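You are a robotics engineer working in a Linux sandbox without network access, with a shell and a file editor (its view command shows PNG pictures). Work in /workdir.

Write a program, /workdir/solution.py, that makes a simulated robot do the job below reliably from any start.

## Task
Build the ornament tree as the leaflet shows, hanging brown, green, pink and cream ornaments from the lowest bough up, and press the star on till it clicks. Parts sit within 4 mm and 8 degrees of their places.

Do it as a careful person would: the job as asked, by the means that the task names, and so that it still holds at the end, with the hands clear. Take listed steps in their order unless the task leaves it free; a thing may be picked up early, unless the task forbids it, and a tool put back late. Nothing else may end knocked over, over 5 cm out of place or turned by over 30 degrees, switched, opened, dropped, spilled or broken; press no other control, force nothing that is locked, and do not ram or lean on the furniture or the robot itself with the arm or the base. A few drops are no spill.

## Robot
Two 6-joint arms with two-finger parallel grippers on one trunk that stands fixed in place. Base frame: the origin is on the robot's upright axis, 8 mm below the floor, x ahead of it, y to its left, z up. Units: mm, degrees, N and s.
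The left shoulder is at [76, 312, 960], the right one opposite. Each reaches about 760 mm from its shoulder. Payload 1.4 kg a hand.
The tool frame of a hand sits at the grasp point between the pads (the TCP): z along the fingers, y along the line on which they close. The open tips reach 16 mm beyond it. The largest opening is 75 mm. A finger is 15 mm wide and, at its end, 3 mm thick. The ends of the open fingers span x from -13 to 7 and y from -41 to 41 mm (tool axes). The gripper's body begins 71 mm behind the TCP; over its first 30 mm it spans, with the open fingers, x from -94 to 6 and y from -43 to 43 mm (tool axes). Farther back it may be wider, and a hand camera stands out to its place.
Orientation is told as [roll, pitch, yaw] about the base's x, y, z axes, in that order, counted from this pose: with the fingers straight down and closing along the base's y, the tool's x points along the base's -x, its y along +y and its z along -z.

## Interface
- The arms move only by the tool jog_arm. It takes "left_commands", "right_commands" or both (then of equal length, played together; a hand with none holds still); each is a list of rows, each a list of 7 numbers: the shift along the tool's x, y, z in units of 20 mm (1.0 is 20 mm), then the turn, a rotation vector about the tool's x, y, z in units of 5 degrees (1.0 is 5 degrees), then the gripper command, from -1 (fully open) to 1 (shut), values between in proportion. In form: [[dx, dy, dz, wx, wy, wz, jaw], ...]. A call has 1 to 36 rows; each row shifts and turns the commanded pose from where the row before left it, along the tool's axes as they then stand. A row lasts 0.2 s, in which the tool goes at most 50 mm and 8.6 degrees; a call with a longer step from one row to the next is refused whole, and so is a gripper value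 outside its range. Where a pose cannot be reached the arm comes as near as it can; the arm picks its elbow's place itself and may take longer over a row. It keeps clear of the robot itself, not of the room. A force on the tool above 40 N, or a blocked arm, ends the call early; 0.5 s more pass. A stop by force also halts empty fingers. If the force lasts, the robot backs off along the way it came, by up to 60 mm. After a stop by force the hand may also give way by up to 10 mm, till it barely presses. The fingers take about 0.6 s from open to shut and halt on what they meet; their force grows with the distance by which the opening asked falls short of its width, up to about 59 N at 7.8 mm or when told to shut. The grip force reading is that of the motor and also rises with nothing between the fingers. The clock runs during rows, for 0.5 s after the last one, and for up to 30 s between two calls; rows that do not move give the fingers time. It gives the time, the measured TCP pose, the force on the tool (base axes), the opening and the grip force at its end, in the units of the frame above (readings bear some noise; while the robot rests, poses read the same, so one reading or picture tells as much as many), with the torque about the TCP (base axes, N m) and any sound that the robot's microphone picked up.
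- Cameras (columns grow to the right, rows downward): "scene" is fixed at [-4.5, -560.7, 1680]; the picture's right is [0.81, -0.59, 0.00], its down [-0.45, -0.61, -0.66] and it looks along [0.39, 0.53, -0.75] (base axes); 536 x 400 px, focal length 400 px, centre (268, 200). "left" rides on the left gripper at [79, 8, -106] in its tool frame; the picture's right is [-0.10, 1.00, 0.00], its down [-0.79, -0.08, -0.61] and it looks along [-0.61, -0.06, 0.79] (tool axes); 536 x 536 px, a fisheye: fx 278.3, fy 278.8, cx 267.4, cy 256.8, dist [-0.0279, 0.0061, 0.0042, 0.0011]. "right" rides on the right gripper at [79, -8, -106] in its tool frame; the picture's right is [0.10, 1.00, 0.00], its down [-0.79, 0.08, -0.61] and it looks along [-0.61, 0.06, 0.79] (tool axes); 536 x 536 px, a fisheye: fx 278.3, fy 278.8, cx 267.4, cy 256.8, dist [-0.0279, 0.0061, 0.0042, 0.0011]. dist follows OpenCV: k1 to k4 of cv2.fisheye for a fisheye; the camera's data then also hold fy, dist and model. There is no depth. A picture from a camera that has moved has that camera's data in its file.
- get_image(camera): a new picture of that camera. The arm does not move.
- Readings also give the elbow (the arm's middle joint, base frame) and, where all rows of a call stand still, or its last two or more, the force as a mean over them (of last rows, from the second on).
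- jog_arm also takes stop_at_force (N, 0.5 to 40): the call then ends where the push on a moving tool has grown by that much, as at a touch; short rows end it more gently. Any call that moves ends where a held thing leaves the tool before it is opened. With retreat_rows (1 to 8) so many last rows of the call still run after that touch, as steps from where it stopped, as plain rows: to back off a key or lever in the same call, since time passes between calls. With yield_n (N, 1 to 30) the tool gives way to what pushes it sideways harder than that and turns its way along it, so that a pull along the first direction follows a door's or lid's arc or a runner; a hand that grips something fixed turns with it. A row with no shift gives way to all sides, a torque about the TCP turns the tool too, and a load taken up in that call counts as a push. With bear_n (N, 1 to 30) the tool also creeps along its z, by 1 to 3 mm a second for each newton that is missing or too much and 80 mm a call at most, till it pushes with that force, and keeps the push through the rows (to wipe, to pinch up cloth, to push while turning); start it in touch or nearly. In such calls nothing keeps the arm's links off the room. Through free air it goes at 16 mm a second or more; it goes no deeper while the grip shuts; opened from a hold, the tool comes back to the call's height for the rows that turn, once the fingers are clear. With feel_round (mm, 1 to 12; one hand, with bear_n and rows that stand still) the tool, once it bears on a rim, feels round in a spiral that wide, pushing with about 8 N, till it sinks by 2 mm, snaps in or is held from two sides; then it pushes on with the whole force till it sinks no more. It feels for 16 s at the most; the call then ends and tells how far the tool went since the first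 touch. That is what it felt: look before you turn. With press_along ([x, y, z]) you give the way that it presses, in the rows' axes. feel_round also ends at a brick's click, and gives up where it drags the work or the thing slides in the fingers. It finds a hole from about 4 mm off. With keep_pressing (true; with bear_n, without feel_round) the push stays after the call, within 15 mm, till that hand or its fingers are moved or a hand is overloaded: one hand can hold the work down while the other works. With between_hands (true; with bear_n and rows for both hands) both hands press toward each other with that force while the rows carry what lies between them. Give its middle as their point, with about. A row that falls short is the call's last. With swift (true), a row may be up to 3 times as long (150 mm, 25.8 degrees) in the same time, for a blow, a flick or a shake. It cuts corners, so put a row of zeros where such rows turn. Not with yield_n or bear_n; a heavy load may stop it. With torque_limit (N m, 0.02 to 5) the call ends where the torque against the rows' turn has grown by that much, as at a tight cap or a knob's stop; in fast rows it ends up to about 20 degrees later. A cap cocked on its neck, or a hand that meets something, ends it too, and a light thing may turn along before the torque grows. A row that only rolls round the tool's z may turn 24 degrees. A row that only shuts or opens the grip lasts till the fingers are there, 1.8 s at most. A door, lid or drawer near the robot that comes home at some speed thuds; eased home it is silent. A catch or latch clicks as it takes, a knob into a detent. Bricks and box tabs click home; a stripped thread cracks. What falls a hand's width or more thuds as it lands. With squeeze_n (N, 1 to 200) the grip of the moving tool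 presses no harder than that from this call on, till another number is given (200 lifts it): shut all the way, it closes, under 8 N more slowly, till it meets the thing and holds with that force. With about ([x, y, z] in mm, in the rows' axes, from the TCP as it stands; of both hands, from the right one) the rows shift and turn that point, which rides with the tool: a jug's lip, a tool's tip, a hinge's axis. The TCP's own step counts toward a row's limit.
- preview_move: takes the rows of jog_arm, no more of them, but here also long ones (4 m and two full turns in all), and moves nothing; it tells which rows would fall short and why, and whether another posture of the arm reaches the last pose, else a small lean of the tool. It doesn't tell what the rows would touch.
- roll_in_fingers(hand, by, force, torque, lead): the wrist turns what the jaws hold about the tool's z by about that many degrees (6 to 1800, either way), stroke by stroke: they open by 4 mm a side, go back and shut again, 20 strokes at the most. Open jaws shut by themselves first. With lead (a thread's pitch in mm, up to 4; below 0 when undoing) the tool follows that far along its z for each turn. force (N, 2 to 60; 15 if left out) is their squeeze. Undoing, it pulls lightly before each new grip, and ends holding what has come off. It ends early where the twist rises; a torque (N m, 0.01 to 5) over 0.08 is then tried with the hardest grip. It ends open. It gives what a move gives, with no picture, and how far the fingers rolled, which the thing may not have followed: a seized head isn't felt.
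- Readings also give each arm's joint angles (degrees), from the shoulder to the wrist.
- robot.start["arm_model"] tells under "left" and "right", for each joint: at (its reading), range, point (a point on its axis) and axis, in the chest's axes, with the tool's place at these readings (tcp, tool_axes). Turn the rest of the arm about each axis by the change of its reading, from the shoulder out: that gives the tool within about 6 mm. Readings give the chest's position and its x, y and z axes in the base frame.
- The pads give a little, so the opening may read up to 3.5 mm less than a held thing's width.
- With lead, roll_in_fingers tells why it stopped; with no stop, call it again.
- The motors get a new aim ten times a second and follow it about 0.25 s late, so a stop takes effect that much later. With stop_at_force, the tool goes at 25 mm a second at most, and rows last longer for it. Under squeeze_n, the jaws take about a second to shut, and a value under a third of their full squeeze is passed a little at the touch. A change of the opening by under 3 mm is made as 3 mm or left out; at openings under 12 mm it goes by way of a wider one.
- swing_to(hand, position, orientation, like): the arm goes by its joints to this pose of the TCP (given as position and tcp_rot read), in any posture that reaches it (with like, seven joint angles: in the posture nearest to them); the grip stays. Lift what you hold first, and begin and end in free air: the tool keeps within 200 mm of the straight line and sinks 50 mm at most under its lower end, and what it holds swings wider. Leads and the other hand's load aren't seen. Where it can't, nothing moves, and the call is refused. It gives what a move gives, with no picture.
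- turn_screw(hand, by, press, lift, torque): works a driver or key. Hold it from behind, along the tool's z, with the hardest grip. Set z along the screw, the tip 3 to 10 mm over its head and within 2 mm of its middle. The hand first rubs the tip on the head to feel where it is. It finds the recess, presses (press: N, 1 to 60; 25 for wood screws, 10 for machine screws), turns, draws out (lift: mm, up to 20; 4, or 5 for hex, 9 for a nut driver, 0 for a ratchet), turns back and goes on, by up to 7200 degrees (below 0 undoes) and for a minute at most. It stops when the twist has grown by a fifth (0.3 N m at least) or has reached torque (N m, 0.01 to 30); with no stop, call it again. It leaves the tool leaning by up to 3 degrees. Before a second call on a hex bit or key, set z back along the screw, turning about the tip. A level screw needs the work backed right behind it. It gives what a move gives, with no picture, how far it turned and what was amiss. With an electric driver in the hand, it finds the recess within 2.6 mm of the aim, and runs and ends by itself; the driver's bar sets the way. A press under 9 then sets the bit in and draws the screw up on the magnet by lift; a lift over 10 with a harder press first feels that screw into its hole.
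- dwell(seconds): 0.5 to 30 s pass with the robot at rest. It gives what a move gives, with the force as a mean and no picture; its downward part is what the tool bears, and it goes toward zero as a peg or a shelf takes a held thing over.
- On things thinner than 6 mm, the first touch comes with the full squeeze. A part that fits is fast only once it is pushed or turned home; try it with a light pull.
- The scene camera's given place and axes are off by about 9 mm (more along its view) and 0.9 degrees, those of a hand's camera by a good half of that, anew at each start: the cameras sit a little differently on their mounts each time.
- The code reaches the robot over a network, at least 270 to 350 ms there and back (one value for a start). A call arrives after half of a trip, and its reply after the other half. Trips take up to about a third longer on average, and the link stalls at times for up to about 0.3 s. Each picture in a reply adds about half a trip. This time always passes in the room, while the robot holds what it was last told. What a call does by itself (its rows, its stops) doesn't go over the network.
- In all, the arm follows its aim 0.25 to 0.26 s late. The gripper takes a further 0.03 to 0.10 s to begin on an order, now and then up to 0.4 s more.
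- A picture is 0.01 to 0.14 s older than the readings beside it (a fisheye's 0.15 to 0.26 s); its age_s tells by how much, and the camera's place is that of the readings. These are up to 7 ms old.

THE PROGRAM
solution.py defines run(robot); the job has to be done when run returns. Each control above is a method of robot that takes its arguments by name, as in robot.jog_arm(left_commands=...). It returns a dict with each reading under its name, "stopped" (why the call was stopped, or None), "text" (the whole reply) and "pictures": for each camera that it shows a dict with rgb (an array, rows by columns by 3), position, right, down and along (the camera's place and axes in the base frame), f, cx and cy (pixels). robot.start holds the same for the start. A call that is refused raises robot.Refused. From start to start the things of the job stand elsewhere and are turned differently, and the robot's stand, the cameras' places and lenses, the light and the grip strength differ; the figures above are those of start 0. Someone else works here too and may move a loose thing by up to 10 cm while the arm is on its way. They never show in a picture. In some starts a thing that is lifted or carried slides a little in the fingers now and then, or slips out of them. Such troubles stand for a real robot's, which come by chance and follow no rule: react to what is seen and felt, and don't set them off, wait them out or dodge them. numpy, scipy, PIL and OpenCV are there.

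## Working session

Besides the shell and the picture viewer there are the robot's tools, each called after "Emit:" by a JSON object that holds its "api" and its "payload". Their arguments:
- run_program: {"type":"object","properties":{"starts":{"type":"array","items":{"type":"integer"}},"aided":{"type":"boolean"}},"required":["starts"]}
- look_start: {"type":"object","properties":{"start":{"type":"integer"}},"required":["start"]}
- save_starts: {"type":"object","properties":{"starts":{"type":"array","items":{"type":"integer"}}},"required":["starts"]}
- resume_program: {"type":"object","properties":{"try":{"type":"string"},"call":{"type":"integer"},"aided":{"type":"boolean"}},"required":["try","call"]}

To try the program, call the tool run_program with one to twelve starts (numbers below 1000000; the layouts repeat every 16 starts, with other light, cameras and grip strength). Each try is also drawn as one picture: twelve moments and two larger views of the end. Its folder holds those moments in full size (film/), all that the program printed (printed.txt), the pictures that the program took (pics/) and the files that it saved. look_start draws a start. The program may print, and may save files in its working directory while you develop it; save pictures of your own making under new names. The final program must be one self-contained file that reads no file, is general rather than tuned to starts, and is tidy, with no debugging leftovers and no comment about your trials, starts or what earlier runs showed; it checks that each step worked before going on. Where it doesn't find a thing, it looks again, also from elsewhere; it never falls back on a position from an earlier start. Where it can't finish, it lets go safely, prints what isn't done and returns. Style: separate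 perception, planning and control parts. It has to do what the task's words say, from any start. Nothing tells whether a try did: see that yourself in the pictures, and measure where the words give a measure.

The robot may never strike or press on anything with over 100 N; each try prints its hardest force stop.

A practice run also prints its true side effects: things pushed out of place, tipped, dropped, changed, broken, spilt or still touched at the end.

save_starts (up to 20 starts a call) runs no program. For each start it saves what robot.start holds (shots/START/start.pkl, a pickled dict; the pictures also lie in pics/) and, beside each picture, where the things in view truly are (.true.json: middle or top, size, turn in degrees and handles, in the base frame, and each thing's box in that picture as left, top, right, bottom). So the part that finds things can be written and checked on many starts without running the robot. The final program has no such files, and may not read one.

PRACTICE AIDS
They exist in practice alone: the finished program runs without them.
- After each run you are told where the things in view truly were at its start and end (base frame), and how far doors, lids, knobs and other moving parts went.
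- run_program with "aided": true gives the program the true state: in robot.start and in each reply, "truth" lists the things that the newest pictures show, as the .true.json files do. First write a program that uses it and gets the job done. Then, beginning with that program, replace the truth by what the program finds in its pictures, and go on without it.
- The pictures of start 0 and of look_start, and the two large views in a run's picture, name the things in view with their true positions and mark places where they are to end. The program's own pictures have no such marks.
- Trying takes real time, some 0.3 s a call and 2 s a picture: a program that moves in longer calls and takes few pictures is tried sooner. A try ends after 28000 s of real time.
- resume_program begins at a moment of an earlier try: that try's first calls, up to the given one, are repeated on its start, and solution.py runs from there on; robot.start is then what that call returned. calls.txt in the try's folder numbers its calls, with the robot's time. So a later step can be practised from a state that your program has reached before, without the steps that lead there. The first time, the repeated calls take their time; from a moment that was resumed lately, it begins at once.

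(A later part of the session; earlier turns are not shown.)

```bash
cd /workdir; wc src/*.py; cat src/p_job.py
```

```text
   270   1317  10252 src/a_core.py
   148    946   7758 src/b_cam.py
    57    169   3166 src/base.py
   166   1154   9824 src/c_cal.py
   211   1391  11265 src/d_fit.py
     3     11    163 src/dog.py
    16     23   1043 src/e1.py
    26     75   1403 src/e2.py
    28     74   2166 src/e3.py
    14     39    691 src/e4.py
    15     23   1046 src/e5.py
    49    149   4197 src/e6.py
    15     78   1055 src/e7.py
    21     49   1169 src/e8.py
   153    976   7532 src/e_kit.py
   194   1176   9930 src/f_find.py
   226   1479  12105 src/g_world.py
   223   1492  11994 src/h_plan.py
   400   2924  23065 src/i_grasp.py
   123    527   5413 src/m_ctl.py
    72    325   3169 src/n_crew.py
   157    810   7776 src/o_scout.py
   328   1582  15603 src/p_job.py
    92    264   5547 src/x.py
    21    133   1838 src/x12.py
    17     53   1334 src/y1.py
    24     51   1696 src/y2.py
    48    108   2959 src/y3.py
  3117  17398 165159 total
# =============================================================================
# The job: building
# =============================================================================

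LEEWAYS = (0, 3, 6)
PATIENCE = 12


class Builder(Scout):
    def __init__(self, robot):
        super().__init__(robot)
        # The step at which the part in hand was last brought to the tree.
        self.tried = None
        # The setbacks since the stage was begun, and since the part was taken up.
        self.setbacks, self.fumbles = 0, 0

    def planners(self, steps, without=None):
        """Planners that put up with more and more makeshifts."""
        world, models = self.world, [arm.model for arm in self.arms]
        anchors = {step: world.anchor(step) for step in steps}
        for leeway in LEEWAYS:
            yield Planner(models, anchors, world.blocks(without), world.table, self.random, leeway, 1.5 * min(self.setbacks, 3))

    def grip(self, arm, kind, grasp):
        soft, width = kind.family == "ornament", grasp.width[0]
        arm.shut(grasp.force[0])
        if soft and arm.opening > width - 2.5:
            arm.shut(grasp.force[0] + 2)
        if not 0.55 * width < arm.opening < (width - 0.5 if soft else width + 6):
            arm.open_to(width + SPARE)
            arm.move(withdrawn(arm.tool, [APPROACH])[0], touching=True)
            raise Setback(f"the {arm.hand} hand missed the {kind.name}")
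        arm.load, arm.grasp, self.views = Part(kind, inverse(grasp.tool[0])), grasp, []

    def let_go(self, arm):
        """Opens a hand and draws it straight back, the farther the more room there is."""
        arm.load = None
        arm.open_to(arm.grasp.width[0] + SPARE)
        way = withdrawn(arm.tool, APPROACH + 15 * np.arange(5))
        free = arm.space(self.blocks() + self.other(arm).obstacles).clearance(arm.model.solve(way[1:])) > MARGIN
        arm.move(way[np.argmin([*free, False])], touching=True)

    def take(self, arm, part, grasp, spare):
        arm.open_to(grasp.width[0] + spare)
        self.go(arm, arm.model.solve(lifted(part.pose @ grasp.tool[0], [APPROACH])[0]))
        guess = best_fit([Guess(part.kind.shape, part.pose, (2.5, 2.5, 1, 0.5, 0.5, 1))], [arm.picture()], 6, EXACT)
        if guess.merit < FAINT:
            raise Setback(f"the {part.kind.name} is no longer where it was")
        tool = guess.pose @ grasp.tool[0]
        # Of slanted fingers, the lower one may brush a bough's bed, so that the upper one gets a good hold.
        arm.reach(*lifted(tool, [30, -min(6 * abs(tool[2, 1]), 2) * (part.kind.family == "bough")]))
        self.grip(arm, part.kind, grasp)
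        self.world.loose.remove(part)
        self.fumbles, arm.load.spin_known = 0, part.spin_known
        arm.move(raised(arm.tool, PIN + 4), lifted(arm.tool, [APPROACH])[0], touching=True)

    def shove(self, part):
        """Pushes a loose part to a handier spot, if a hand can get at it."""
        world = self.world
        plans = [(*shoving(arm.model, part, world.blocks(part), world.bed(part), world.table, self.random), arm) for arm in self.arms]
        merit, (above, start, end), shift, arm = max(plans, key=lambda plan: plan[0])
        if merit > -np.inf:
            arm.open_to(FORK)
            self.go(arm, arm.model.solve(above))
            arm.reach(start)
            arm.feel(straight(start, end, 5), stop_at_force=20)
            part.pose = frame(shift + (arm.tool - end)[:3, 3]) @ part.pose
            arm.move(raised(arm.tool, APPROACH), touching=True)

    def fetch(self, steps):
        part = self.find(steps[0].kind)
        part.refusals += 1
        for planner in self.planners(steps, part):
            if choice := planner.pick(part, self.world.bed(part)):
                _, model, grasp, spare = choice
                self.take(self.arms[model.side < 0], part, grasp, spare)
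                for _ in range(3):
                    if not self.holder.load.spin_known:
                        self.hold_out(self.holder, planner)
                return
        if part.refusals > 1:
            self.shove(part)
        raise Setback(f"found no way to take the {part.kind.name} from where it lay")

    def hold_out(self, arm, planner):
        """Shows a held part to the other hand's camera, to see how it lies in the fingers."""
        postures, merit = planner.offers(arm.model)
        poses, room = arm.model.tool(postures) @ arm.load.pose, arm.space(self.blocks()).clearance(postures)
        away = norm(poses[:, :2, 3] - self.world.stand[:2, 3])
        self.go(arm, postures[np.argmax(merit + room / 10 + np.minimum(away, 250) / 80 + abs(poses[:, 2, 2]))])
        self.watch(arm)
        self.regard(arm, unsure=True)

    def hand_over(self, giver, planner, meeting):
        """Passes a part on, unless it turns out to lie in the fingers so that the hand-over has to be planned anew."""
        taker, load, grasp = self.other(giver), giver.load, meeting.grasp

        def goal(*distances):
            return withdrawn(inverse(self.discord) @ giver.tool @ load.pose @ grasp.tool[0], distances)

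        self.go(giver, meeting.joints)
        taker.open_to(grasp.gape[0])
        self.watch(giver)
        self.regard(giver, unsure=True)
        if planner.still_meets(giver.model, giver.hold, meeting):
            self.go(taker, taker.model.solve(goal(APPROACH)[0]))
            self.regard(giver)
        if planner.still_meets(giver.model, giver.hold, meeting):
            taker.reach(*goal(35, 0))
            self.grip(taker, load.kind, grasp)
            self.let_go(giver)

    def put_down(self, arm):
        load = arm.load
        tool = unloading(arm.model, load, arm.opening, self.blocks(), self.world.table, self.random)
        self.go(arm, arm.model.solve(lifted(tool, [APPROACH])[0]))
        arm.feel(straight(arm.tool, tool, 5), stop_at_force=12)
        self.world.loose.append(Part(load.kind, arm.tool @ load.pose))
        self.tried = None
        self.let_go(arm)

    def tools_along(self, arm, route):
        return self.world.anchor(route.step) @ route.way @ inverse(arm.load.pose)

    def aim_at(self, arm, route, unsure=False):
        """The tool's poses along a route, from both hands' pictures of the held part and the tree."""
        scaffold = self.world.scaffold(route.step)
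        self.world.adopt(route.step, scaffold, *self.regard(arm, scaffold, unsure))
        return self.tools_along(arm, route)

    def line_up(self, arm, planner, route):
        """Steers the held part to the start of a route and gives the tool's poses along it; None if its grasp won't do."""
        for tolerance in np.array([0, 1, 1.3, 1.6, 2]) * (2 if route.step.limb else 1):
            tools = self.aim_at(arm, route, unsure=not tolerance)
            miss = twist_between(arm.tool, tools[0])
            if norm(miss / [2, 2, 4, 3, 3, 3]) < tolerance:
                return tools
            if norm(miss) > 20 or planner.placing(arm.model, arm.hold, route, strict=False)[0] == -np.inf:
                return None
            arm.move(tools[0], rest=1)
        raise Setback(f"the {route.step.kind.name} does not line up with its place")

    def find_pin(self, arm, rim, lowered):
        """Lowers a part's hole over the pin, feeling to the sides if it lands on the tip; gives the shift that did it."""
        for aside in frame(3 * np.array([0 * EX, EX, -EX, EY, -EY])):
            arm.reach(aside @ raised(rim, PIN + 4), step=4)
            arm.move(aside @ raised(rim, 10), aside @ lowered, step=4)
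            if arm.tool[2, 3] < lowered[2, 3] + 7:
                return aside
            arm.move(aside @ raised(rim, PIN + 4), step=4, touching=True)
        raise Setback(f"the {arm.load.kind.name} did not go over the pin")

    def enter(self, arm, route, rim, vigour):
        """Works a part's hole over the post or the pin, and gives the tool's pose at the part's seat."""
        stand, top = self.world.stand, self.world.stand[:3, 3]
        if route.step.kind is STAR:
            poses = circling(vigour) @ rim
            arm.reach(raised(rim, 4), step=4)
            arm.move(poses[0])
        else:
            # The soft wrist suits the corner that is nearest to it.
            corners = sorted(CORNERS @ stand[:3, :3].T, key=lambda corner: corner @ (top - apply(rim, WRIST)))
            poses = max((frame(top) @ rocking(corner, vigour) @ frame(-top) @ rim for corner in corners),
                        key=lambda poses: len(arm.within_reach(poses)))
            poses = self.find_pin(arm, rim, [*arm.within_reach(poses), rim][0]) @ poses
        arm.feel(arm.within_reach(poses), push=1.5, rest=1)
        _, rim, seat = self.aim_at(arm, route) @ arm.load.pose
        part = arm.tool @ arm.load.pose
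        if part[2, 3] > rim[2, 3] - 4.8 or norm((part - rim)[:2, 3]) > 4:
            raise Setback(f"the {route.step.kind.name} did not go onto the post")
        return raised(arm.tool, seat[2, 3] - part[2, 3])

    def thread(self, arm, seat):
        """Lets a part down the post, as far as the arm can, in a hold too loose to jam: a bough just rests on the lower finger."""
        way = straight(arm.tool, raised(seat, 4), 6)
        way = way[np.minimum.accumulate(arm.model.slack(arm.model.solve(way))) > 1]
        self.make_room(arm, np.vstack([arm.joints, arm.model.solve(way)]))
        kind, arm.load = arm.load.kind, None
        if kind.family == "bough":
            arm.open_to(arm.opening + 8)
        for easing in (0, 4, 4):
            way = way[way[:, 2, 3] < arm.tool[2, 3] - 2 * easing]
            if not len(way) or arm.feel([raised(arm.tool, easing), *way], squeeze_n=5, stop_at_force=12):
                break

    def press_on(self, arm, seat):
        push = 0
        for harder in STAR_PUSHES:
            if arm.clicked or not arm.feel([seat] * 3, np.linspace(push, harder, 4)[1:]):
                break
            push = harder
        arm.feel([seat] * 4, np.linspace(push, 0, 5)[1:])
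        if not arm.clicked:
            raise Setback("the star did not click")

    def mount(self, arm, route, tools, vigour):
        if route.step.limb:
            arm.move(tools[1], step=5)
            arm.move(raised(tools[2], 1), step=3)
        elif route.step.kind is STAR:
            arm.clicked = False
            self.press_on(arm, self.enter(arm, route, tools[1], vigour))
        else:
            self.thread(arm, self.enter(arm, route, tools[1], vigour))

    def place(self, arm, planner, route):
        """Puts the held part on the tree, unless it turns out to lie in the fingers so that the route won't do."""
        step, tools = route.step, self.tools_along(arm, route)
        self.go(arm, arm.model.solve(tools[0]))
        goal = apply(self.world.anchor(step), apply(route.way[1], (RING_HEIGHT + 8) * EZ) if step.limb else (PIN + 4) * EZ)
        for vigour in (1, 1.4, 1.8):
            self.watch(arm, [goal] * 4, arm.space([]).obstacles(arm.model.solve(raised(tools[1], -10))))
            tools = self.line_up(arm, planner, route)
            if tools is None:
                return
            try:
                self.tried = step
                self.mount(arm, route, tools, vigour)
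                return self.let_go(arm)
            except Setback as setback:
                if not arm.load:
                    return self.let_go(arm)
                print(f"Trying again: {setback}.")
                if isinstance(setback, Balk):
                    self.travel(self.other(arm), PARKED)
                arm.move(raised(arm.tool, tools[0][2, 3] - arm.tool[2, 3]), tools[0], step=4, touching=True)
        raise Setback(f"the {step.kind.name} keeps catching")

    def deliver(self, steps):
        """Takes the held part one move nearer to its place: onto the tree if that can be done, else into the other hand."""
        arm = self.holder
        for planner in self.planners(steps):
            if route := planner.route_for(arm.model, arm.hold):
                return self.place(arm, planner, route)
            if meeting := planner.meeting(arm.model, arm.hold):
                return self.hand_over(arm, planner, meeting)
        raise Setback(f"found no way to place the {arm.load.kind.name}")

    def recover(self, steps):
        """After a setback: finds out afresh what the hands hold and how the stand stands."""
        for arm in self.arms:
            if arm.load:
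                arm.jog(arm.still(5))
            elif arm.jaw == 1:
                arm.open_to(arm.opening + SPARE)
        arm = self.holder
        if arm:
            self.fumbles += 1
            if self.fumbles > 3:
                return self.put_down(arm)
            self.hold_out(arm, next(self.planners(steps)))
        if arm or self.tried in steps:
            self.study_post()

    def advance(self, steps):
        """Does one of the steps."""
        if not self.holder:
            if self.tried in steps:
                if self.confirm(self.tried):
                    return
                if not self.tried.limb:
                    self.world.loose.append(Part(self.tried.kind, self.world.stand @ self.tried.way[1]))
            self.fetch(steps)
        for _ in range(7):
            if self.holder:
                self.deliver(steps)
        if self.holder:
            raise Setback(f"found no grasp in which to place the {steps[0].kind.name}")
        if not self.confirm(self.tried):
            raise Setback(f"the {steps[0].kind.name} is not in its place")

    def choose_turn(self):
        """Settles which way round the boughs go on the square post."""
        world, models = self.world, [arm.model for arm in self.arms]
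        world.stand = max(world.stand @ QUARTERS[:2], key=lambda stand: building_ease(models, world, stand, self.random))

    def undone(self, steps):
        return [step for step in steps if not self.world or step not in self.world.built]

    def complete(self, stage, setbacks):
        self.setbacks = setbacks
        if setbacks:
            self.recover(self.undone(stage))
        for _ in self.undone(stage):
            self.advance(self.undone(stage))

    def build(self, stages):
        persist(lambda setbacks: self.survey(4 * setbacks))
        persist(lambda _: self.study_post())
        persist(partial(self.complete, stages[0]))
        persist(lambda _: self.study_post())
        self.choose_turn()
        for _ in range(3):
            if any(map(self.undone, stages)):
                for stage in stages:
                    persist(partial(self.complete, stage))
                persist(lambda _: self.review())

    def stand_clear(self, _):
        if self.holder:
            self.put_down(self.holder)
        for arm in self.arms:
            self.go(arm, PARKED)
            arm.open_to(75)


def persist(action):
    """Repeats an action, which is told the number of setbacks so far, till it works out or patience ends."""
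    for setbacks in range(PATIENCE):
        try:
            return action(setbacks)
        except Setback as setback:
            print(f"Trying again: {setback}.")
    return action(PATIENCE)


def run(robot):
    builder, stages = Builder(robot), leaflet_stages()
    try:
        builder.build(stages)
    except Setback as setback:
        print(f"Giving up: {setback}.")
    try:
        persist(builder.stand_clear)
    except Setback as setback:
        print(f"The hands are not clear: {setback}.")
    undone = [step.kind.name for stage in stages for step in builder.undone(stage)]
    print(f"Not done: {', '.join(undone)}." if undone else "The tree is complete.")
```

```bash
cd /workdir; cat src/h_plan.py
```

```text
# =============================================================================
# Planning: clearance and paths
# =============================================================================

ROBOT_BODY = [replace(block, radius=8) for block in (
    box((-150, -432, 793), (154, 432, 852)), box((-150, -50, 850), (-18, 50, 1750)),
    *(Block(frame([60, y, 935]), (57, 57, 90), cylinder=True) for y in (300, -300)))]
UNEXPLORED = [box((230, -900, 600), (1200, 900, 1022)), box((560, -900, 600), (1200, 900, 1110)),
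              box((100, 570, 600), (1200, 900, 1600))]
PARKED = np.array([-35.0, -28, 100, 75, 90, -20])
SURVEY = np.array([[-20.0, -7, 91, 78, 91, 4], [-15, 13, 70, 78, 103, 61], [5, 14, 66, 78, 112, 75],
                   [0, 13, 70, 80, 90, 0], [-25, 1, 80, 78, 66, -40], [-18, 11, 72, 82, 68, -98],
                   [24, 1, 84, 80, 74, -77], [61, 21, 69, 62, 114, -91], [28, 17, 66, 74, 85, -11],
                   [24, 27, 54, 81, 78, 98], [35, 26, 55, 65, 87, 58]])
CAMERA, WRIST = np.array([[79.0, 0, -106], [-44, 0, -166]])
MARGIN, FAR = 16.0, 45.0


@cache
def hand_spheres(side, opening):
    """Spheres (x, y, z, radius) that fill the gripper and its camera, in the tool frame."""
    spheres = []
    for z, back, thickness in ((14.5, -6, 3), (7.5, -12, 3.7), (0, -19, 4.5), (-8, -26, 6.3), (-16, -34, 8.7),
                               (-26, -43, 13), (-38, -54, 17), (-50, -70, 21), (-62, -96, 23)):
        radius, front = thickness / 2, 7.5 - z / 14
        for x in np.linspace(back + radius, front - radius, round((front - back) / max(thickness, 6.5))):
            spheres += [(x, sign * (opening / 2 + radius), z, radius) for sign in (1, -1)]
    spheres += [(x, y, -83, 18) for x in (-80, -56, -32, -6) for y in (-30, -10, 10, 30)]
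    spheres += [(x, y, -80, 15) for x in (-87, -1) for y in (-37, 37)]
    spheres += [(-44, 0, z, 37) for z in (-110, -138, -166)] + [(-82, 0, -104, 21)]
    spheres += [(x, 5 * side, -124, 11) for x in (0, 15, 30, 45, 60)] + [(88, 9 * side, -120, 24)]
    return np.array(spheres, float)


LINK_SPHERES = {
    1: np.array([(0, 0, 170, 40), (0, 0, 264, 58)], float),
    2: np.array([(40, 0, 45, 55), (100, 0, 60, 40), (150, 0, 60, 40), (200, 0, 60, 40)], float),
    3: np.array([(0, 0, 0, 46), (30, 0, 45, 36), (74, 0, 52, 35), (74, 0, 78, 35)], float),
}
ARM_SPHERES = sum(map(len, LINK_SPHERES.values()))


def carried_spheres(pose, spheres):
    centres = apply(pose, spheres[:, :3])
    return np.concatenate([centres, np.broadcast_to(spheres[:, 3:], centres.shape[:-1] + (1,))], -1)


def gaps(spheres, blocks):
    """Each sphere's distance to the nearest block, up to FAR."""
    flat = spheres.reshape(-1, 4)
    x, y, z, radius = np.ascontiguousarray(flat.T, np.float32)
    nearest = np.full(len(flat), FAR)
    for block in blocks:
        centre = np.float32(block.pose[:3, 3])
        extent = np.float32(abs(block.pose[:3, :3]) @ block.half + block.radius + FAR)
        near = np.flatnonzero((abs(z - centre[2]) - radius < extent[2]) & (abs(y - centre[1]) - radius < extent[1]))
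        near = near[abs(x[near] - centre[0]) - radius[near] < extent[0]]
        if len(near):
            nearest[near] = np.minimum(nearest[near], block.distance(flat[near, :3]) - flat[near, 3])
    return nearest.reshape(spheres.shape[:-1])


@dataclass
class Space:
    """The room in which one arm moves, with its opening and spheres round its load (tool frame); shunned blocks seem nearer."""

    model: ArmModel
    blocks: list
    opening: float = 75.0
    load: np.ndarray = field(default_factory=lambda: np.zeros((0, 4)))
    shunned: list = field(default_factory=list)

    def spheres(self, links):
        hand = np.vstack([hand_spheres(self.model.side, round(self.opening)), self.load])
        return np.concatenate([carried_spheres(links[k], s) for k, s in (*LINK_SPHERES.items(), (5, hand))], -2)

    def obstacles(self, joints):
        """The arm in a posture, as the other arm has to reckon with it."""
        spheres = self.spheres(self.model.links(joints))
        hand = hand_spheres(self.model.side, round(self.opening))
        spheres[:, 3] += np.r_[[10] * ARM_SPHERES, 6 * (hand[:, 2] < -70), [0] * len(self.load)]
        return [Cluster(spheres[:ARM_SPHERES]), Cluster(spheres[ARM_SPHERES:])]

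    def reckoned_room(self, joints):
        """How far the arm is from where the robot, which goes by its motors' readings, keeps it off its body."""
        spheres = self.spheres(self.model.links(joints - self.model.error["offset"])) - np.r_[self.model.error["base"], 0]
        return gaps(spheres + [0, 0, 0, 7], ROBOT_BODY).min(-1)

    def clearance(self, joints):
        """Free distance round the arm for each posture; far below zero if the joints do not allow it."""
        allowed = self.model.slack(joints) > 1
        links = self.model.links(joints[allowed])
        spheres = self.spheres(links)
        hand = spheres[:, ARM_SPHERES:]
        beside = (hand[..., :3] - links[1][:, None, :3, 3]) @ links[1][:, :3, :3]
        beside[..., 2] -= np.clip(beside[..., 2], 0, 264)
        result = np.full(allowed.shape, -99.0)
        result[allowed] = np.min([gaps(spheres, self.blocks).min(-1), (norm(beside) - hand[..., 3]).min(-1) - 50,
                                  self.reckoned_room(joints[allowed])], 0)
        if self.shunned:
            result[allowed] = np.minimum(result[allowed], 0.4 * gaps(spheres, self.shunned).min(-1))
        return result

    def travel_of(self, joints):
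        """How far any part of the arm goes from each posture to the next."""
        return norm(np.diff(self.spheres(self.model.links(joints))[..., :3], axis=0)).max(-1)

    def between(self, start, end):
        return np.linspace(start, end, int(self.travel_of(np.linspace(start, end, 5)).sum() / 9) + 2)


class Trip:
    """The search for a free way between two postures; near these, it may come as close to things as they do."""

    def __init__(self, space, start, goal, random):
        self.space, self.ends, self.random, self.margin = space, np.array([start, goal]), random, MARGIN
        self.room, self.places = space.clearance(self.ends), space.model.tool(self.ends)[:, :3, 3]

    def free_part(self, a, b):
        """The postures along a straight leg as far as it is free, and whether that is all of it."""
        joints = self.space.between(a, b)
        away = norm(self.space.model.tool(joints)[:, None, :3, 3] - self.places) + abs(joints[:, None] - self.ends).max(-1)
        free = self.space.clearance(joints) >= np.minimum((self.room - 1.5 + self.margin * away / 200).min(1), self.margin)
        return joints[:np.argmin(np.r_[True, free[1:], False])], free[1:].all()

    def free(self, a, b):
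        return self.free_part(a, b)[1]

    def venture(self, tree):
        """A random posture, mostly one near those of a tree."""
        random, model = self.random, self.space.model
        if random.random() < 0.3:
            return random.uniform([-70, -30, 50, 0, 50, -100], [70, 40, 130, 85, 130, 100])
        twist = np.r_[random.normal([0, 0, 60], 65), random.normal(0, 20, 3)] * random.uniform(0.1, 1.5)
        return model.solve(nudged(model.tool(tree[random.integers(len(tree))][-1]), twist))

    def corners(self):
        """Postures joined by free straight legs, found by growing random trees from both ends; the margin shrinks if need be."""
        if self.free(*self.ends):
            return self.ends
        trees = [[[end]] for end in self.ends]
        for step in range(1500):
            own, other = trees[step % 2], trees[1 - step % 2]
            self.margin = np.interp(step, [200, 800], [MARGIN, MARGIN / 3])
            aim = self.venture(own)
            if np.isnan(aim).any():
                continue
            branch = min(own, key=lambda way: norm(way[-1] - aim))
            reached, _ = self.free_part(branch[-1], aim)
            if len(reached) > 2:
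                own.append(branch + [reached[-1]])
                facing = min(other, key=lambda way: norm(way[-1] - reached[-1]) * self.random.uniform(0.6, 1))
                if self.free(reached[-1], facing[-1]):
                    return self.shortened((own[-1] + facing[::-1])[::-1 if step % 2 else 1])
        raise Impasse("found no free way for the arm")

    def shortened(self, way):
        """A way without needless corners; that of a load is also drawn taut, which keeps it low."""
        way, kept = [q for a, b in itertools.pairwise(way) for q in np.linspace(a, b, 4)[:-1]] + way[-1:], [0]
        for k in range(len(way) - 1):
            if k == kept[-1]:
                kept.append(next((j for j in range(len(way) - 1, k + 1, -1) if self.free(way[k], way[j])), k + 1))
        way = np.array(way)[kept]
        for share, k in itertools.product((0.5, 0.5, 0.25) if len(self.space.load) else (), range(1, len(way) - 1)):
            corner = way[k] + share * ((way[k - 1] + way[k + 1]) / 2 - way[k])
            if self.free(way[k - 1], corner) and self.free(corner, way[k + 1]):
                way[k] = corner
        return way

    def poses(self, speed=42.0):
        """One tool pose for each row of the way, closer together near obstacles and at corners."""
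        rows, space = [], self.space
        for a, b in itertools.pairwise(self.corners()):
            joints = space.between(a, b)
            steps = space.travel_of(joints)
            run = np.r_[0, np.cumsum(steps)]
            pace = np.clip(np.minimum(1.2 * space.clearance(joints), 10 + np.minimum(run, 0.5 * (run[-1] - run))), 8, speed)
            clock = np.r_[0, np.cumsum(steps / pace[1:] + 1e-6)]
            share = np.interp(np.linspace(0, clock[-1], int(clock[-1]) + 2)[1:], clock, np.linspace(0, 1, len(clock)))
            rows.append(a + share[:, None] * (b - a))
        return space.model.tool(np.concatenate(rows))


def tool_axes(heading, pitch, roll=0.0):
    """The tool pointing down, then rolled, pitched (below zero: pointing ahead) and headed."""
    return turn(EZ, heading) @ turn(EY, pitch) @ turn(EX, roll) @ turn(EY, 180)


def in_sight(points, eyes, blocks):
    """The share of the points that each eye can see past the blocks."""
    toward = eyes[:, None, None] - points[:, None]
    line = points[:, None] + toward * np.geomspace(0.04, 0.9, 22)[:, None]
    return (gaps(np.concatenate([line, np.full(line.shape[:-1] + (1,), 2.5)], -1), blocks).min(-1) > 0).mean(-1)


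def viewpoint(space, start, points, screens, rate, random, distance, roaming):
    """A posture from which the camera sees the points past the screens.

    Rate judges the directions to look from; the lower the roaming, the nearer the posture is to the start.
    """
    count, model, target = 6000, space.model, points.mean(0)
    heading = bearing(target - model.base[:3, 3]) + random.normal(0, 12, count)
    pitch, roll, spin = random.uniform([-125, -85, -110], [20, 85, 110], (count, 3)).T
    inward = random.uniform(0, 20, count)
    rays = rotation(np.column_stack([random.uniform(-1, 1, count) * (18 + inward), -inward, 0 * inward])) @ EZ
    away = distance + random.exponential(45, count)
    tools = frame(target) @ tool_axes(heading, pitch, roll) @ turn(EZ, spin) @ frame(-CAMERA - away[:, None] * rays)
    joints, eyes = model.solve(tools), apply(tools, CAMERA)
    merit = rate(unit(eyes - target)) - away / 120 - np.nan_to_num(norm(joints - start)) / roaming
    order = np.argsort(-merit)
    best = (-np.inf, None)
    for batch in np.array_split(order[(model.slack(joints[order]) > 3) & (joints[order, 1] > -50)], 16):
        if not len(batch) or merit[batch[0]] < best[0]:
            break
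        batch = batch[space.clearance(joints[batch]) > MARGIN + 2]
        if len(batch):
            total = merit[batch] + 5 * (in_sight(points, eyes[batch], screens) - 1)
            best = max(best, (total.max(), batch[total.argmax()]))
    if best[1] is None:
        raise Setback("found no place to look from")
    return joints[best[1]]
```

```bash
cd /workdir; cat src/i_grasp.py
```

```text
# =============================================================================
# Planning: grasps, hand-overs and places
# =============================================================================

# By how much a hand opens wider than a part: as a rule, and in a tight corner.
SPARE, TIGHT = 11.0, 6.0
# The opening of a hand that pushes a part.
FORK = 12
HOVER = 12.0
APPROACH = 45.0
WIGGLE = 4.0
CORNERS = (QUARTERS @ turn(EZ, 45))[:, :3, 0]
FIRMEST = 200.0
STAR_PUSHES = (3, 6, 9, 13, 17, 21, 25, 29, 33)


@dataclass
class Grasps:
    """Tool poses in a part's frame, the spots, widths and forces of their grips, and their merits for carrying and placing."""

    tool: np.ndarray
    spot: np.ndarray
    width: np.ndarray
    force: np.ndarray
    carrying: np.ndarray
    placing: np.ndarray

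    def __getitem__(self, index):
        return Grasps(*(values[index] for values in vars(self).values()))

    @property
    def gape(self):
        """How wide a hand opens to take the part from the other one."""
        return np.maximum(self.width + SPARE + 3, 30)


def hand_gaps(side, tools, openings, blocks):
    """The least distance from the blocks of a hand at each of the tool poses."""
    least, steps = np.zeros(len(tools)), np.round(openings / 2) * 2
    for opening in np.unique(steps):
        chosen = np.flatnonzero(steps == opening)
        for batch in np.array_split(chosen, len(chosen) // 2000 + 1):
            least[batch] = gaps(carried_spheres(tools[batch], hand_spheres(side, opening)), blocks).min(-1)
    return least


@cache
def grasps_for(kind):
    """Random grasps of a kind of part, in which the hand touches it only with the pads."""
    random, count = np.random.default_rng(0), {"bough": 40000, "star": 40000}.get(kind.family, 10000)
    spin, depth, style = random.uniform([0, 2, 0], [360, 7, 1], (count, 3)).T
    spot, (slant, carrying, placing) = np.zeros((count, 3)), np.zeros((3, count))
    approach, force = random.uniform(0, 360, count), np.full(count, 30.0)
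    if kind.family == "bough":
        length, flat, askew = kind.shape.wires[0][0, 0], style < 0.2, style > 0.4
        spot[:, 0] = random.uniform(8 - length, length - 8, count) * np.where(askew, 1, random.random(count))
        spin = random.choice([0, 180], count)
        slant = askew * random.uniform(-40, 40, count) + flat * random.choice([-90, 90], count)
        across, lean = np.interp(abs(spot[:, 0]), [16, length], [25, 13]), np.radians(abs(slant))
        width = across * np.cos(lean) + 12 * np.sin(lean)
        # A slanted grip holds two opposite edges, of which one lies deeper between the fingers.
        stagger = askew * abs(across * np.sin(lean) - 12 * np.cos(lean))
        # Fingertips that lean along the bough reach down with a corner.
        corner = 6 * abs(np.sin(np.radians(approach))) * (random.random(count) < 0.5) * (lean < 0.2)
        depth = depth + (5 + corner) * ~flat - stagger / 2 * (lean > 0.2)
        carrying = -abs(spot[:, 0]) / np.where(flat, 80, 20) - askew * (1 + lean * (depth - 4))
        # Held by its edges, a bough would pivot in the fingers and jam on the post.
        placing, force = np.where(flat, -abs(spot[:, 0]) / 20, -np.inf), np.where(askew, 25, FIRMEST)
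    elif kind.family == "trunk":
        spot[:, 2] = random.uniform(-18, 23, count)
        width, carrying = 34 - 0.16 * spot[:, 2], -abs(spot[:, 2]) / 60
    elif kind.family == "bead":
        width = np.full(count, 31.0)
    elif kind.family == "star":
        # By the tube, by the faces, or from a point to the opposite notch.
        style = np.digitize(style, [0.6, 0.75])
        point, over = 72 * random.integers(1, 5, count) * (style == 2), random.choice([0, 180], count)
        outward = np.choose(style, [random.uniform(-41, -32, count), random.uniform(0, 8, count), 5])
        spot = outward[:, None] * (rotation(point[:, None] * EY) @ EZ)
        spin, slant = np.choose(style, [spin, over, 90]), (style == 2) * (point + over + 90)
        width, depth = np.choose(style, [20.0, 10, 50]), depth + np.choose(style, [5, 4, 6])
        carrying, placing = np.choose(style, [0, 0, -3]), np.choose(style, [0, -1, -np.inf])
        # Pinched hard or aslant by its rim, the star would spring out of the fingers.
        carrying, force = carrying - (style == 2) * abs(wrap(approach - 90, 180)) / 15, np.where(style == 2, 7, FIRMEST)
    else:
        slant, width = random.normal(0, 4 if "drop" in kind.name else 30, count), np.full(count, ORNAMENT)
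        carrying, force = -abs(slant) / 90, np.full(count, 4.0)
    tool = frame(spot) @ turn(EZ, spin) @ turn(EX, slant) @ turn(EY, approach) @ frame(-depth[:, None] * EZ)
    if kind is STAR:
        # Fingers that graze a point as they close on the tube twist the star.
        grazing = (style == 0) & (hand_gaps(1, tool, width, kind.blocks[1:]) < 1.8)
        carrying, placing = carrying - grazing, np.where(grazing, -np.inf, placing)
    grasps = Grasps(tool, spot, width, force, carrying - (depth / 16) ** 2, placing)
    return grasps[hand_gaps(1, tool, width + 6, kind.blocks) > 0]


def lifted(tool, heights):
    """The tool drawn upward within the plane of its fingers."""
    closing = tool[..., :3, 1]
    return frame(np.asarray(heights, float)[:, None] * unit(EZ - closing * closing[..., 2:])[..., None, :]) @ tool[..., None, :, :]


def withdrawn(tool, distances):
    return tool[..., None, :, :] @ frame(-np.asarray(distances, float)[:, None] * EZ)


def rocking(corner, vigour):
    """Poses, relative to the post's top, that dip one corner of a square hole over it, then level and wiggle it down."""
    rows = np.arange(34)
    shift, height, tilt, wiggle = (np.interp(rows, [0, 4, 12, 27, 32, 33], course) for course in (
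        [4, 4, -3, -3, 0, 0], [3, -2, -2.5, -5, -9, -10.5], [4, 4, 4, -2 / vigour, 0, 0], [0, 0, 1, 1, 0, 0]))
    return (frame(np.sqrt(vigour) * shift[:, None] * corner + height[:, None] * EZ) @ turn(np.cross(EZ, corner), vigour * tilt)
            @ turn(EZ, (WIGGLE - 2 + 1.5 * vigour) * wiggle * np.sin(rows * np.pi / 3)))


def circling(vigour):
    """Poses, relative to the pin's top, that circle a round hole over it while they sink."""
    phases = np.linspace(0, 1080, 19)
    shifts = (1 + vigour) * np.sin(np.radians(phases / 6))[:, None] * (rotation(phases[:, None] * EZ) @ EX)
    return np.concatenate([raised(frame(), [3]), raised(frame(shifts), np.linspace(0, -7, 19)), raised(frame(), [-9, -10.5])])


def ease(model, legs, wanted, strict=True):
    """How easily an arm runs through legs (tool poses by grasp, openings, blocks), for the wanted grasps."""
    least_slack, least_room = (5, 1) if strict else (1.5, -2)
    slack, room = np.where(wanted, 99.0, -99.0), np.full(len(wanted), FAR)
    for tools, _, _ in legs:
        left = slack > least_slack
        slack[left] = np.minimum(slack[left], model.slack(model.solve(tools[left])).min(-1))
    for tools, openings, blocks in legs:
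        steps = np.round(openings / 2) * 2
        for k, opening in itertools.product(range(tools.shape[1]), np.unique(steps)):
            left = (slack > least_slack) & (room > least_room) & (steps == opening)
            if left.any():
                room[left] = np.minimum(room[left], Space(model, blocks, opening).clearance(model.solve(tools[left, k])))
    merit = -5 / np.maximum(slack, 1) - 3 / np.maximum(room + 1, 1)
    return np.where((slack > least_slack) & (room > least_room), merit, -np.inf)


def inland(table, places):
    """How far places are from the table's edges."""
    return (table.half - abs(apply(inverse(table.pose), places)))[:, :2].min(1)


def varied(tools, merit, count, apart=25.0):
    """Indices of the best tool poses that differ clearly from each other."""
    merit, chosen = merit.copy(), []
    marks = apply(tools, np.array([[0, 0, 0], [0, 0, -70], [70, 0, -70]]))
    while len(chosen) < count and merit.max() > -np.inf:
        chosen.append(merit.argmax())
        merit[norm(marks - marks[chosen[-1]]).max(-1) < apart] = -np.inf
    return np.array(chosen, int)


@dataclass(eq=False)
class Step:
    """One part's way onto the tree, as its poses in the stand's frame; an ornament's step names that of its bough."""

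    kind: Kind
    way: np.ndarray
    limb: object = None

    def variants(self):
        """(cost, way): the way itself, and makeshifts that leave the part to swing or slide into its place."""
        if self.kind.family == "ornament":
            ring = frame(RING_HEIGHT * EZ)
            return [(norm(np.divide(turns, (11, 8, 8))), self.way @ ring @ frame(axes=rotation(turns)) @ inverse(ring))
                    for turns in itertools.product(range(-80, 81, 20), (-20, 0, 20), range(-34, 35, 17))]
        heights = {"bough": (0, 25, 70, 130), "star": (0,)}.get(self.kind.family, (0, 25))
        return [(height / 25, raised(self.way, [0, 0, height])) for height in heights
                if height < self.way[1, 2, 3] - self.way[2, 2, 3] - 12]


@dataclass
class Route:
    step: Step
    way: np.ndarray
    cost: float


def hook_way(limb):
    """An ornament's poses in a bough's frame: before the hook's tip, round its dip, and hanging."""
    _, dip, tip = limb.shape.wires[0]
    return frame(np.array([tip + [HOVER, 0, -1], dip + [1, 0, 3], dip - (RING_RADIUS - 2) * EZ]) - RING_HEIGHT * EZ)


def leaflet_stages():
    """The leaflet's stages in their order; the steps within a stage may be taken in any order."""
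    stages, height = [], DOME - POST
    for level, (limb, trinket) in enumerate(zip(BOUGHS, ORNAMENTS)):
        for kind in (BEAD if level else TRUNK, limb):
            way = frame((np.array([[PIN + HOVER], [0], [height]]) + kind.height / 2) * EZ) @ turn(EZ, 90 * level)
            stages.append([Step(kind, way)])
            height += kind.height
        stages.append([Step(trinket, way[-1] @ end @ hook_way(limb), stages[-1][0]) for end in limb.alike])
    return stages + [[Step(STAR, frame((np.array([[PIN + HOVER], [PIN], [0]]) + STAR_TUBE) * EZ))]]


@dataclass
class Meeting:
    """A hand-over: the giver's posture and the taker's grasp."""

    merit: float
    joints: np.ndarray
    grasp: Grasps


class Planner:
    """Finds how a part gets to one of its places: in one hand, or passed from hand to hand.

    The anchors tell, for each step that may be taken, the frame in which its way counts. The leeway is the cost of
    the makeshifts that it puts up with, and caprice makes it try other grasps than the best ones.
    """

    def __init__(self, models, anchors, blocks, table, random, leeway=0.0, caprice=0.0):
        self.models, self.anchors, self.blocks, self.table, self.random = models, anchors, blocks, table, random
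        routes = [Route(step, way @ alike, cost) for step in anchors for cost, way in step.variants() for alike in step.kind.alike]
        self.routes, self.kind, self.leeway = sorted(routes, key=lambda route: route.cost), routes[0].step.kind, leeway
        grasps = grasps_for(self.kind)
        self.grasps = replace(grasps, carrying=grasps.carrying - caprice * random.random(len(grasps.tool)) ** 0.2)
        self.placeable, self.offers = cache(self.placeable), cache(self.offers)

    def partner(self, model):
        return self.models[model is self.models[0]]

    def placing(self, model, grasps, route, strict=True):
        """For each grasp, the merit of taking the part along a route and letting go of it."""
        way = self.anchors[route.step] @ route.way
        dense = np.concatenate([way[:1]] + [straight(a, b, 25) for a, b in itertools.pairwise(way)])[::-1]
        wanted, cost = grasps.placing > -np.inf, route.cost - grasps.placing
        if self.kind is STAR:
            pressing = model.solve(way[-1] @ grasps.tool)
            wanted &= model.slack(pressing + STAR_PUSHES[-1] * model.give(pressing)) > 3 * strict
        elif self.kind.family == "ornament":
            wanted &= gaps(carried_spheres(dense, self.kind.spheres[:1]), self.blocks).min() > -5
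        else:
            dense = np.concatenate([dense, way[1] @ turn(EZ, [WIGGLE, -WIGGLE])])
            rocked = way[1] @ turn(CORNERS, 6) @ grasps.tool[wanted, None]
            cost[wanted] += np.mean(model.slack(model.solve(rocked)) < 3, -1) * 4
        leaving = withdrawn(way[-1] @ grasps.tool, [0, 15, 30, APPROACH])
        legs = [(dense @ grasps.tool[:, None], grasps.width, self.blocks),
                (leaving, grasps.width + SPARE, self.blocks + Part(self.kind, way[-1]).blocks)]
        return ease(model, legs, wanted, strict) - cost

    def placeable(self, model):
        merits = [self.placing(model, self.grasps, route) for route in self.routes if route.cost <= self.leeway]
        return self.grasps.carrying + np.max(merits, 0)

    def route_for(self, model, grasp):
        """The best route for an arm that holds the part like this; None if there is none."""
        best, chosen = -np.inf, None
        for route in self.routes:
            if route.cost < min(-best, self.leeway + 3) and (merit := self.placing(model, grasp, route, strict=False)[0]) > best:
                best, chosen = merit, route
        return chosen

    def offers(self, model, count=2500):
        """Postures in which an arm may hold a part out to the other one, and their merits."""
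        places = self.random.uniform([300, -130, 880], [540, 130, 1160], (count, 3))
        pitch, roll, spin = self.random.uniform([-135, -80, -112], [0, 80, 112], (count, 3)).T
        joints = model.solve(frame(places) @ tool_axes(bearing(places - model.base[:3, 3]), pitch, roll) @ turn(EZ, spin))
        merit = np.minimum(inland(self.table, places) - 200, 0) / 150 - (places[:, 2] - 880) / 600
        merit -= 5 / np.maximum(model.slack(joints), 1)
        good = Space(model, self.blocks).clearance(joints) > 25
        return joints[good], merit[good]

    def finger_room(self, giver, held, taken):
        """The least gap between the two hands as the taker comes in and the giver draws back."""
        between, room = inverse(held.tool) @ taken.tool, FAR
        for opening, back, ahead in ((0, 0, (0, 20, APPROACH)), (SPARE, 0, (0,)), (SPARE, 20, (0,)), (SPARE, APPROACH, (0,))):
            hand = [Cluster(carried_spheres(frame(-back * EZ), hand_spheres(giver.side, round(held.width[0] + opening))))]
            for distance in ahead:
                tools = between @ frame(-distance * EZ)
                room = np.minimum(room, hand_gaps(-giver.side, tools, taken.width if opening else taken.gape, hand))
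        return room

    def arm_room(self, giver, held, meeting):
        """The least gap round the arms at a hand-over, but for that between the hands."""
        taker, tool = self.partner(giver), giver.tool(meeting.joints)
        giving = Space(giver, self.blocks, held.width[0], carried_spheres(inverse(held.tool[0]), self.kind.spheres))
        taking = Space(taker, self.blocks)
        joints = taker.solve(withdrawn(tool @ inverse(held.tool[0]) @ meeting.grasp.tool[0], [0, APPROACH]))
        room = min(giving.clearance(giver.solve(withdrawn(tool, [0, APPROACH]))).min(), taking.clearance(joints).min())
        if room < 0:
            return room
        spheres, (links, hand) = taking.spheres(taker.links(joints)), giving.obstacles(meeting.joints)
        return min(room, gaps(spheres, [links]).min(), gaps(spheres[:, :ARM_SPHERES], [hand]).min())

    def still_meets(self, giver, held, meeting):
        return self.finger_room(giver, held, meeting.grasp)[0] > 1.5 and self.arm_room(giver, held, meeting) > 8

    def meetings(self, giver, held, merit):
        """Hand-overs from a grasp to grasps of the other hand with the given merits, the better ones first."""
        taker, (postures, offer_merit) = self.partner(giver), self.offers(giver)
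        if self.kind.family == "bough":
            # Seen end on, a bough is hard to aim at.
            merit = merit + np.minimum(norm(apply(self.grasps.tool, CAMERA)[:, 1:]) - 80, 0) / 25
        chosen = np.union1d(varied(self.grasps.tool, merit, 200, 12), varied(self.grasps.tool, merit, 150, 45))
        room = self.finger_room(giver, held, self.grasps[chosen])
        chosen, merit = chosen[room > 4], merit[chosen[room > 4]] - 8 / room[room > 4]
        parts = giver.tool(postures) @ inverse(held.tool[0])
        for k in varied(self.grasps.tool[chosen], merit, 40) if len(chosen) else ():
            taken = self.grasps[chosen[k:k + 1]]
            slack = taker.slack(taker.solve(withdrawn(parts @ taken.tool[0], [0, APPROACH]))).min(-1)
            total = np.where(slack > 8, merit[k] + offer_merit - 10 / np.maximum(slack, 1), -np.inf)
            meetings = (Meeting(total[p], postures[p], taken) for p in np.argsort(-total)[:min(5, np.count_nonzero(slack > 8))])
            yield from itertools.islice((meeting for meeting in meetings if self.arm_room(giver, held, meeting) > 18), 1)

    def meeting(self, giver, held, twice=True):
        """The best hand-over after which the taker can place the part, or else pass it back for that."""
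        taker = self.partner(giver)
        found = list(itertools.islice(self.meetings(giver, held, self.placeable(taker)), 4))
        if twice and not found:
            for meeting in itertools.islice(self.meetings(giver, held, self.grasps.carrying + self.grasps.placing), 8):
                if second := self.meeting(taker, meeting.grasp, twice=False):
                    found.append(Meeting(meeting.merit + second.merit, meeting.joints, meeting.grasp))
        return max(found, key=lambda meeting: meeting.merit, default=None)

    def picking(self, model, part, bed, spare):
        """For each grasp, the merit of taking up a loose part with the hand opened wider than it by the spare."""
        tools, width, blocks = lifted(part.pose @ self.grasps.tool, [0, 20, APPROACH]), self.grasps.width, self.blocks + bed
        return ease(model, [(tools, width + spare, blocks), (tools[:, :1], width, blocks)], width > 0) - (SPARE - spare) / 3

    def pick(self, part, bed):
        """(merit, arm model, grasp, spare) for taking up a loose part with as few hand-overs as may be; None if there is none."""
        spares = (SPARE, TIGHT)
        by_spare = {model: np.array([self.picking(model, part, bed, spare) for spare in spares]) for model in self.models}
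        picking = {model: merits.max(0) for model, merits in by_spare.items()}
        direct = {model: merit + self.placeable(model) for model, merit in picking.items() if merit.max() > -np.inf}
        options = [(merit.max(), model, merit.argmax()) for model, merit in direct.items() if merit.max() > -np.inf]
        for twice in (False, True):
            if max((merit for merit, _, _ in options), default=-np.inf) > (-np.inf if twice else -5):
                break
            for model, merit in picking.items():
                for k in varied(self.grasps.tool, merit + self.grasps.carrying, 2 if twice else 6):
                    if meeting := self.meeting(model, self.grasps[[k]], twice):
                        options.append((merit[k] + self.grasps.carrying[k] + meeting.merit, model, k))
        if options:
            merit, model, k = max(options, key=lambda option: option[0])
            return merit, model, self.grasps[[k]], spares[by_spare[model][:, k].argmax()]


def building_ease(models, world, stand, random):
    """How easily the arms reach all places of a tree that is turned like this stand."""
    blocks, total = world.blocks(), 0.0
    for step in itertools.chain(*leaflet_stages()):
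        if step.kind.family in ("bough", "ornament"):
            planner = Planner(models, {step: stand}, blocks, world.table, random)
            total += max(*(planner.placeable(model).max() for model in models), -10)
            if step.kind.family == "ornament" and gaps(carried_spheres(stand @ step.way, step.kind.spheres), world.blocks()).min() < 0:
                total -= 50
        blocks = blocks + Part(step.kind, stand @ step.way[-1]).blocks
    return total


def room_round(kind, poses, blocks, table):
    """How far a part that lies in each of the poses is from all but the table."""
    return gaps(carried_spheres(poses, kind.spheres), [block for block in blocks if block is not table]).min(-1)


def stretch(model, places):
    """How far places are from the distance at which an arm works best."""
    return abs(norm((places - model.base[:3, 3])[:, :2]) - 360)


def shoving(model, part, blocks, bed, table, random, count=12000):
    """(merit, tool poses, shift): how the fingertips come down beside a loose part and push it to a handier spot."""
    kind, level, opening = part.kind, part.kind.lowest(part.pose), np.full(count, FORK)
    course, behind, length, share, pitch, roll, spin = random.uniform(
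        [0, 15, 30, 0, -70, -40, -115], [360, 55, 130, 0.4, 10, 40, 115], (count, 7)).T
    way = rotation(course[:, None] * EZ) @ EX
    tips, shifts = part.place - behind[:, None] * way, length[:, None] * way
    start = frame(tips) @ tool_axes(bearing(tips - model.base[:3, 3]), pitch, roll) @ turn(EZ, spin) @ frame(-16 * EZ)
    lowest = apply(start, hand_spheres(model.side, FORK)[:4, :3])[..., 2].min(-1)
    start = raised(start, level + 4 + share * (part.place[2] - level) - lowest)
    end = frame(shifts + (behind[:, None] - 15) * way) @ start
    tools = np.stack([raised(start, APPROACH), raised(start, 15), start, frame(shifts / 2) @ start, end, raised(end, APPROACH)], 1)
    room = room_round(kind, frame(np.linspace(0, 1, 6)[:, None, None] * shifts) @ part.pose, blocks, table)
    wanted = (room.min(0) > np.minimum(room[0], 0) - 1) & (inland(table, part.place + shifts) > 60)
    merit = ease(model, [(tools[:, :3], opening, blocks + bed + part.blocks), (tools[:, 3:], opening, blocks)], wanted)
    merit += room[-1] / 20 - stretch(model, part.place + shifts) / 50 - behind / 30
    return merit.max(), tools[merit.argmax(), ::2], shifts[merit.argmax()]


def unloading(model, load, opening, blocks, table, random, count=6000):
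    """A tool pose in which a held part all but rests on a free spot of the table."""
    kind = load.kind
    spots = apply(table.pose, random.uniform(-1, 1, (count, 3)) * (table.half - 90) * [1, 1, 0] + table.half * EZ)
    tilt, drop = random.exponential(8, count), 2 + random.exponential(6, count)
    poses = turn(EZ, random.uniform(0, 360, count)) @ turn(EX, tilt) @ turn(EZ, random.uniform(0, 360, count))
    poses = poses @ random.choice(kind.rests.reshape(-1, 4, 4), count) @ random.choice(kind.alike, count)
    poses = frame(spots) @ raised(poses, drop - kind.lowest(poses))
    tools, room = poses @ inverse(load.pose), room_round(kind, poses, blocks, table)
    legs = [(np.concatenate([lifted(tools, [0, APPROACH]), withdrawn(tools, [APPROACH])], 1), np.full(count, opening + SPARE), blocks)]
    merit = ease(model, legs, room > 10) + room / 15 - tilt / 8 - drop / 5 - (stretch(model, spots) / 70) ** 2
    if merit.max() == -np.inf:
        raise Setback(f"found no place to put the {kind.name} down")
    return tools[merit.argmax()]
```

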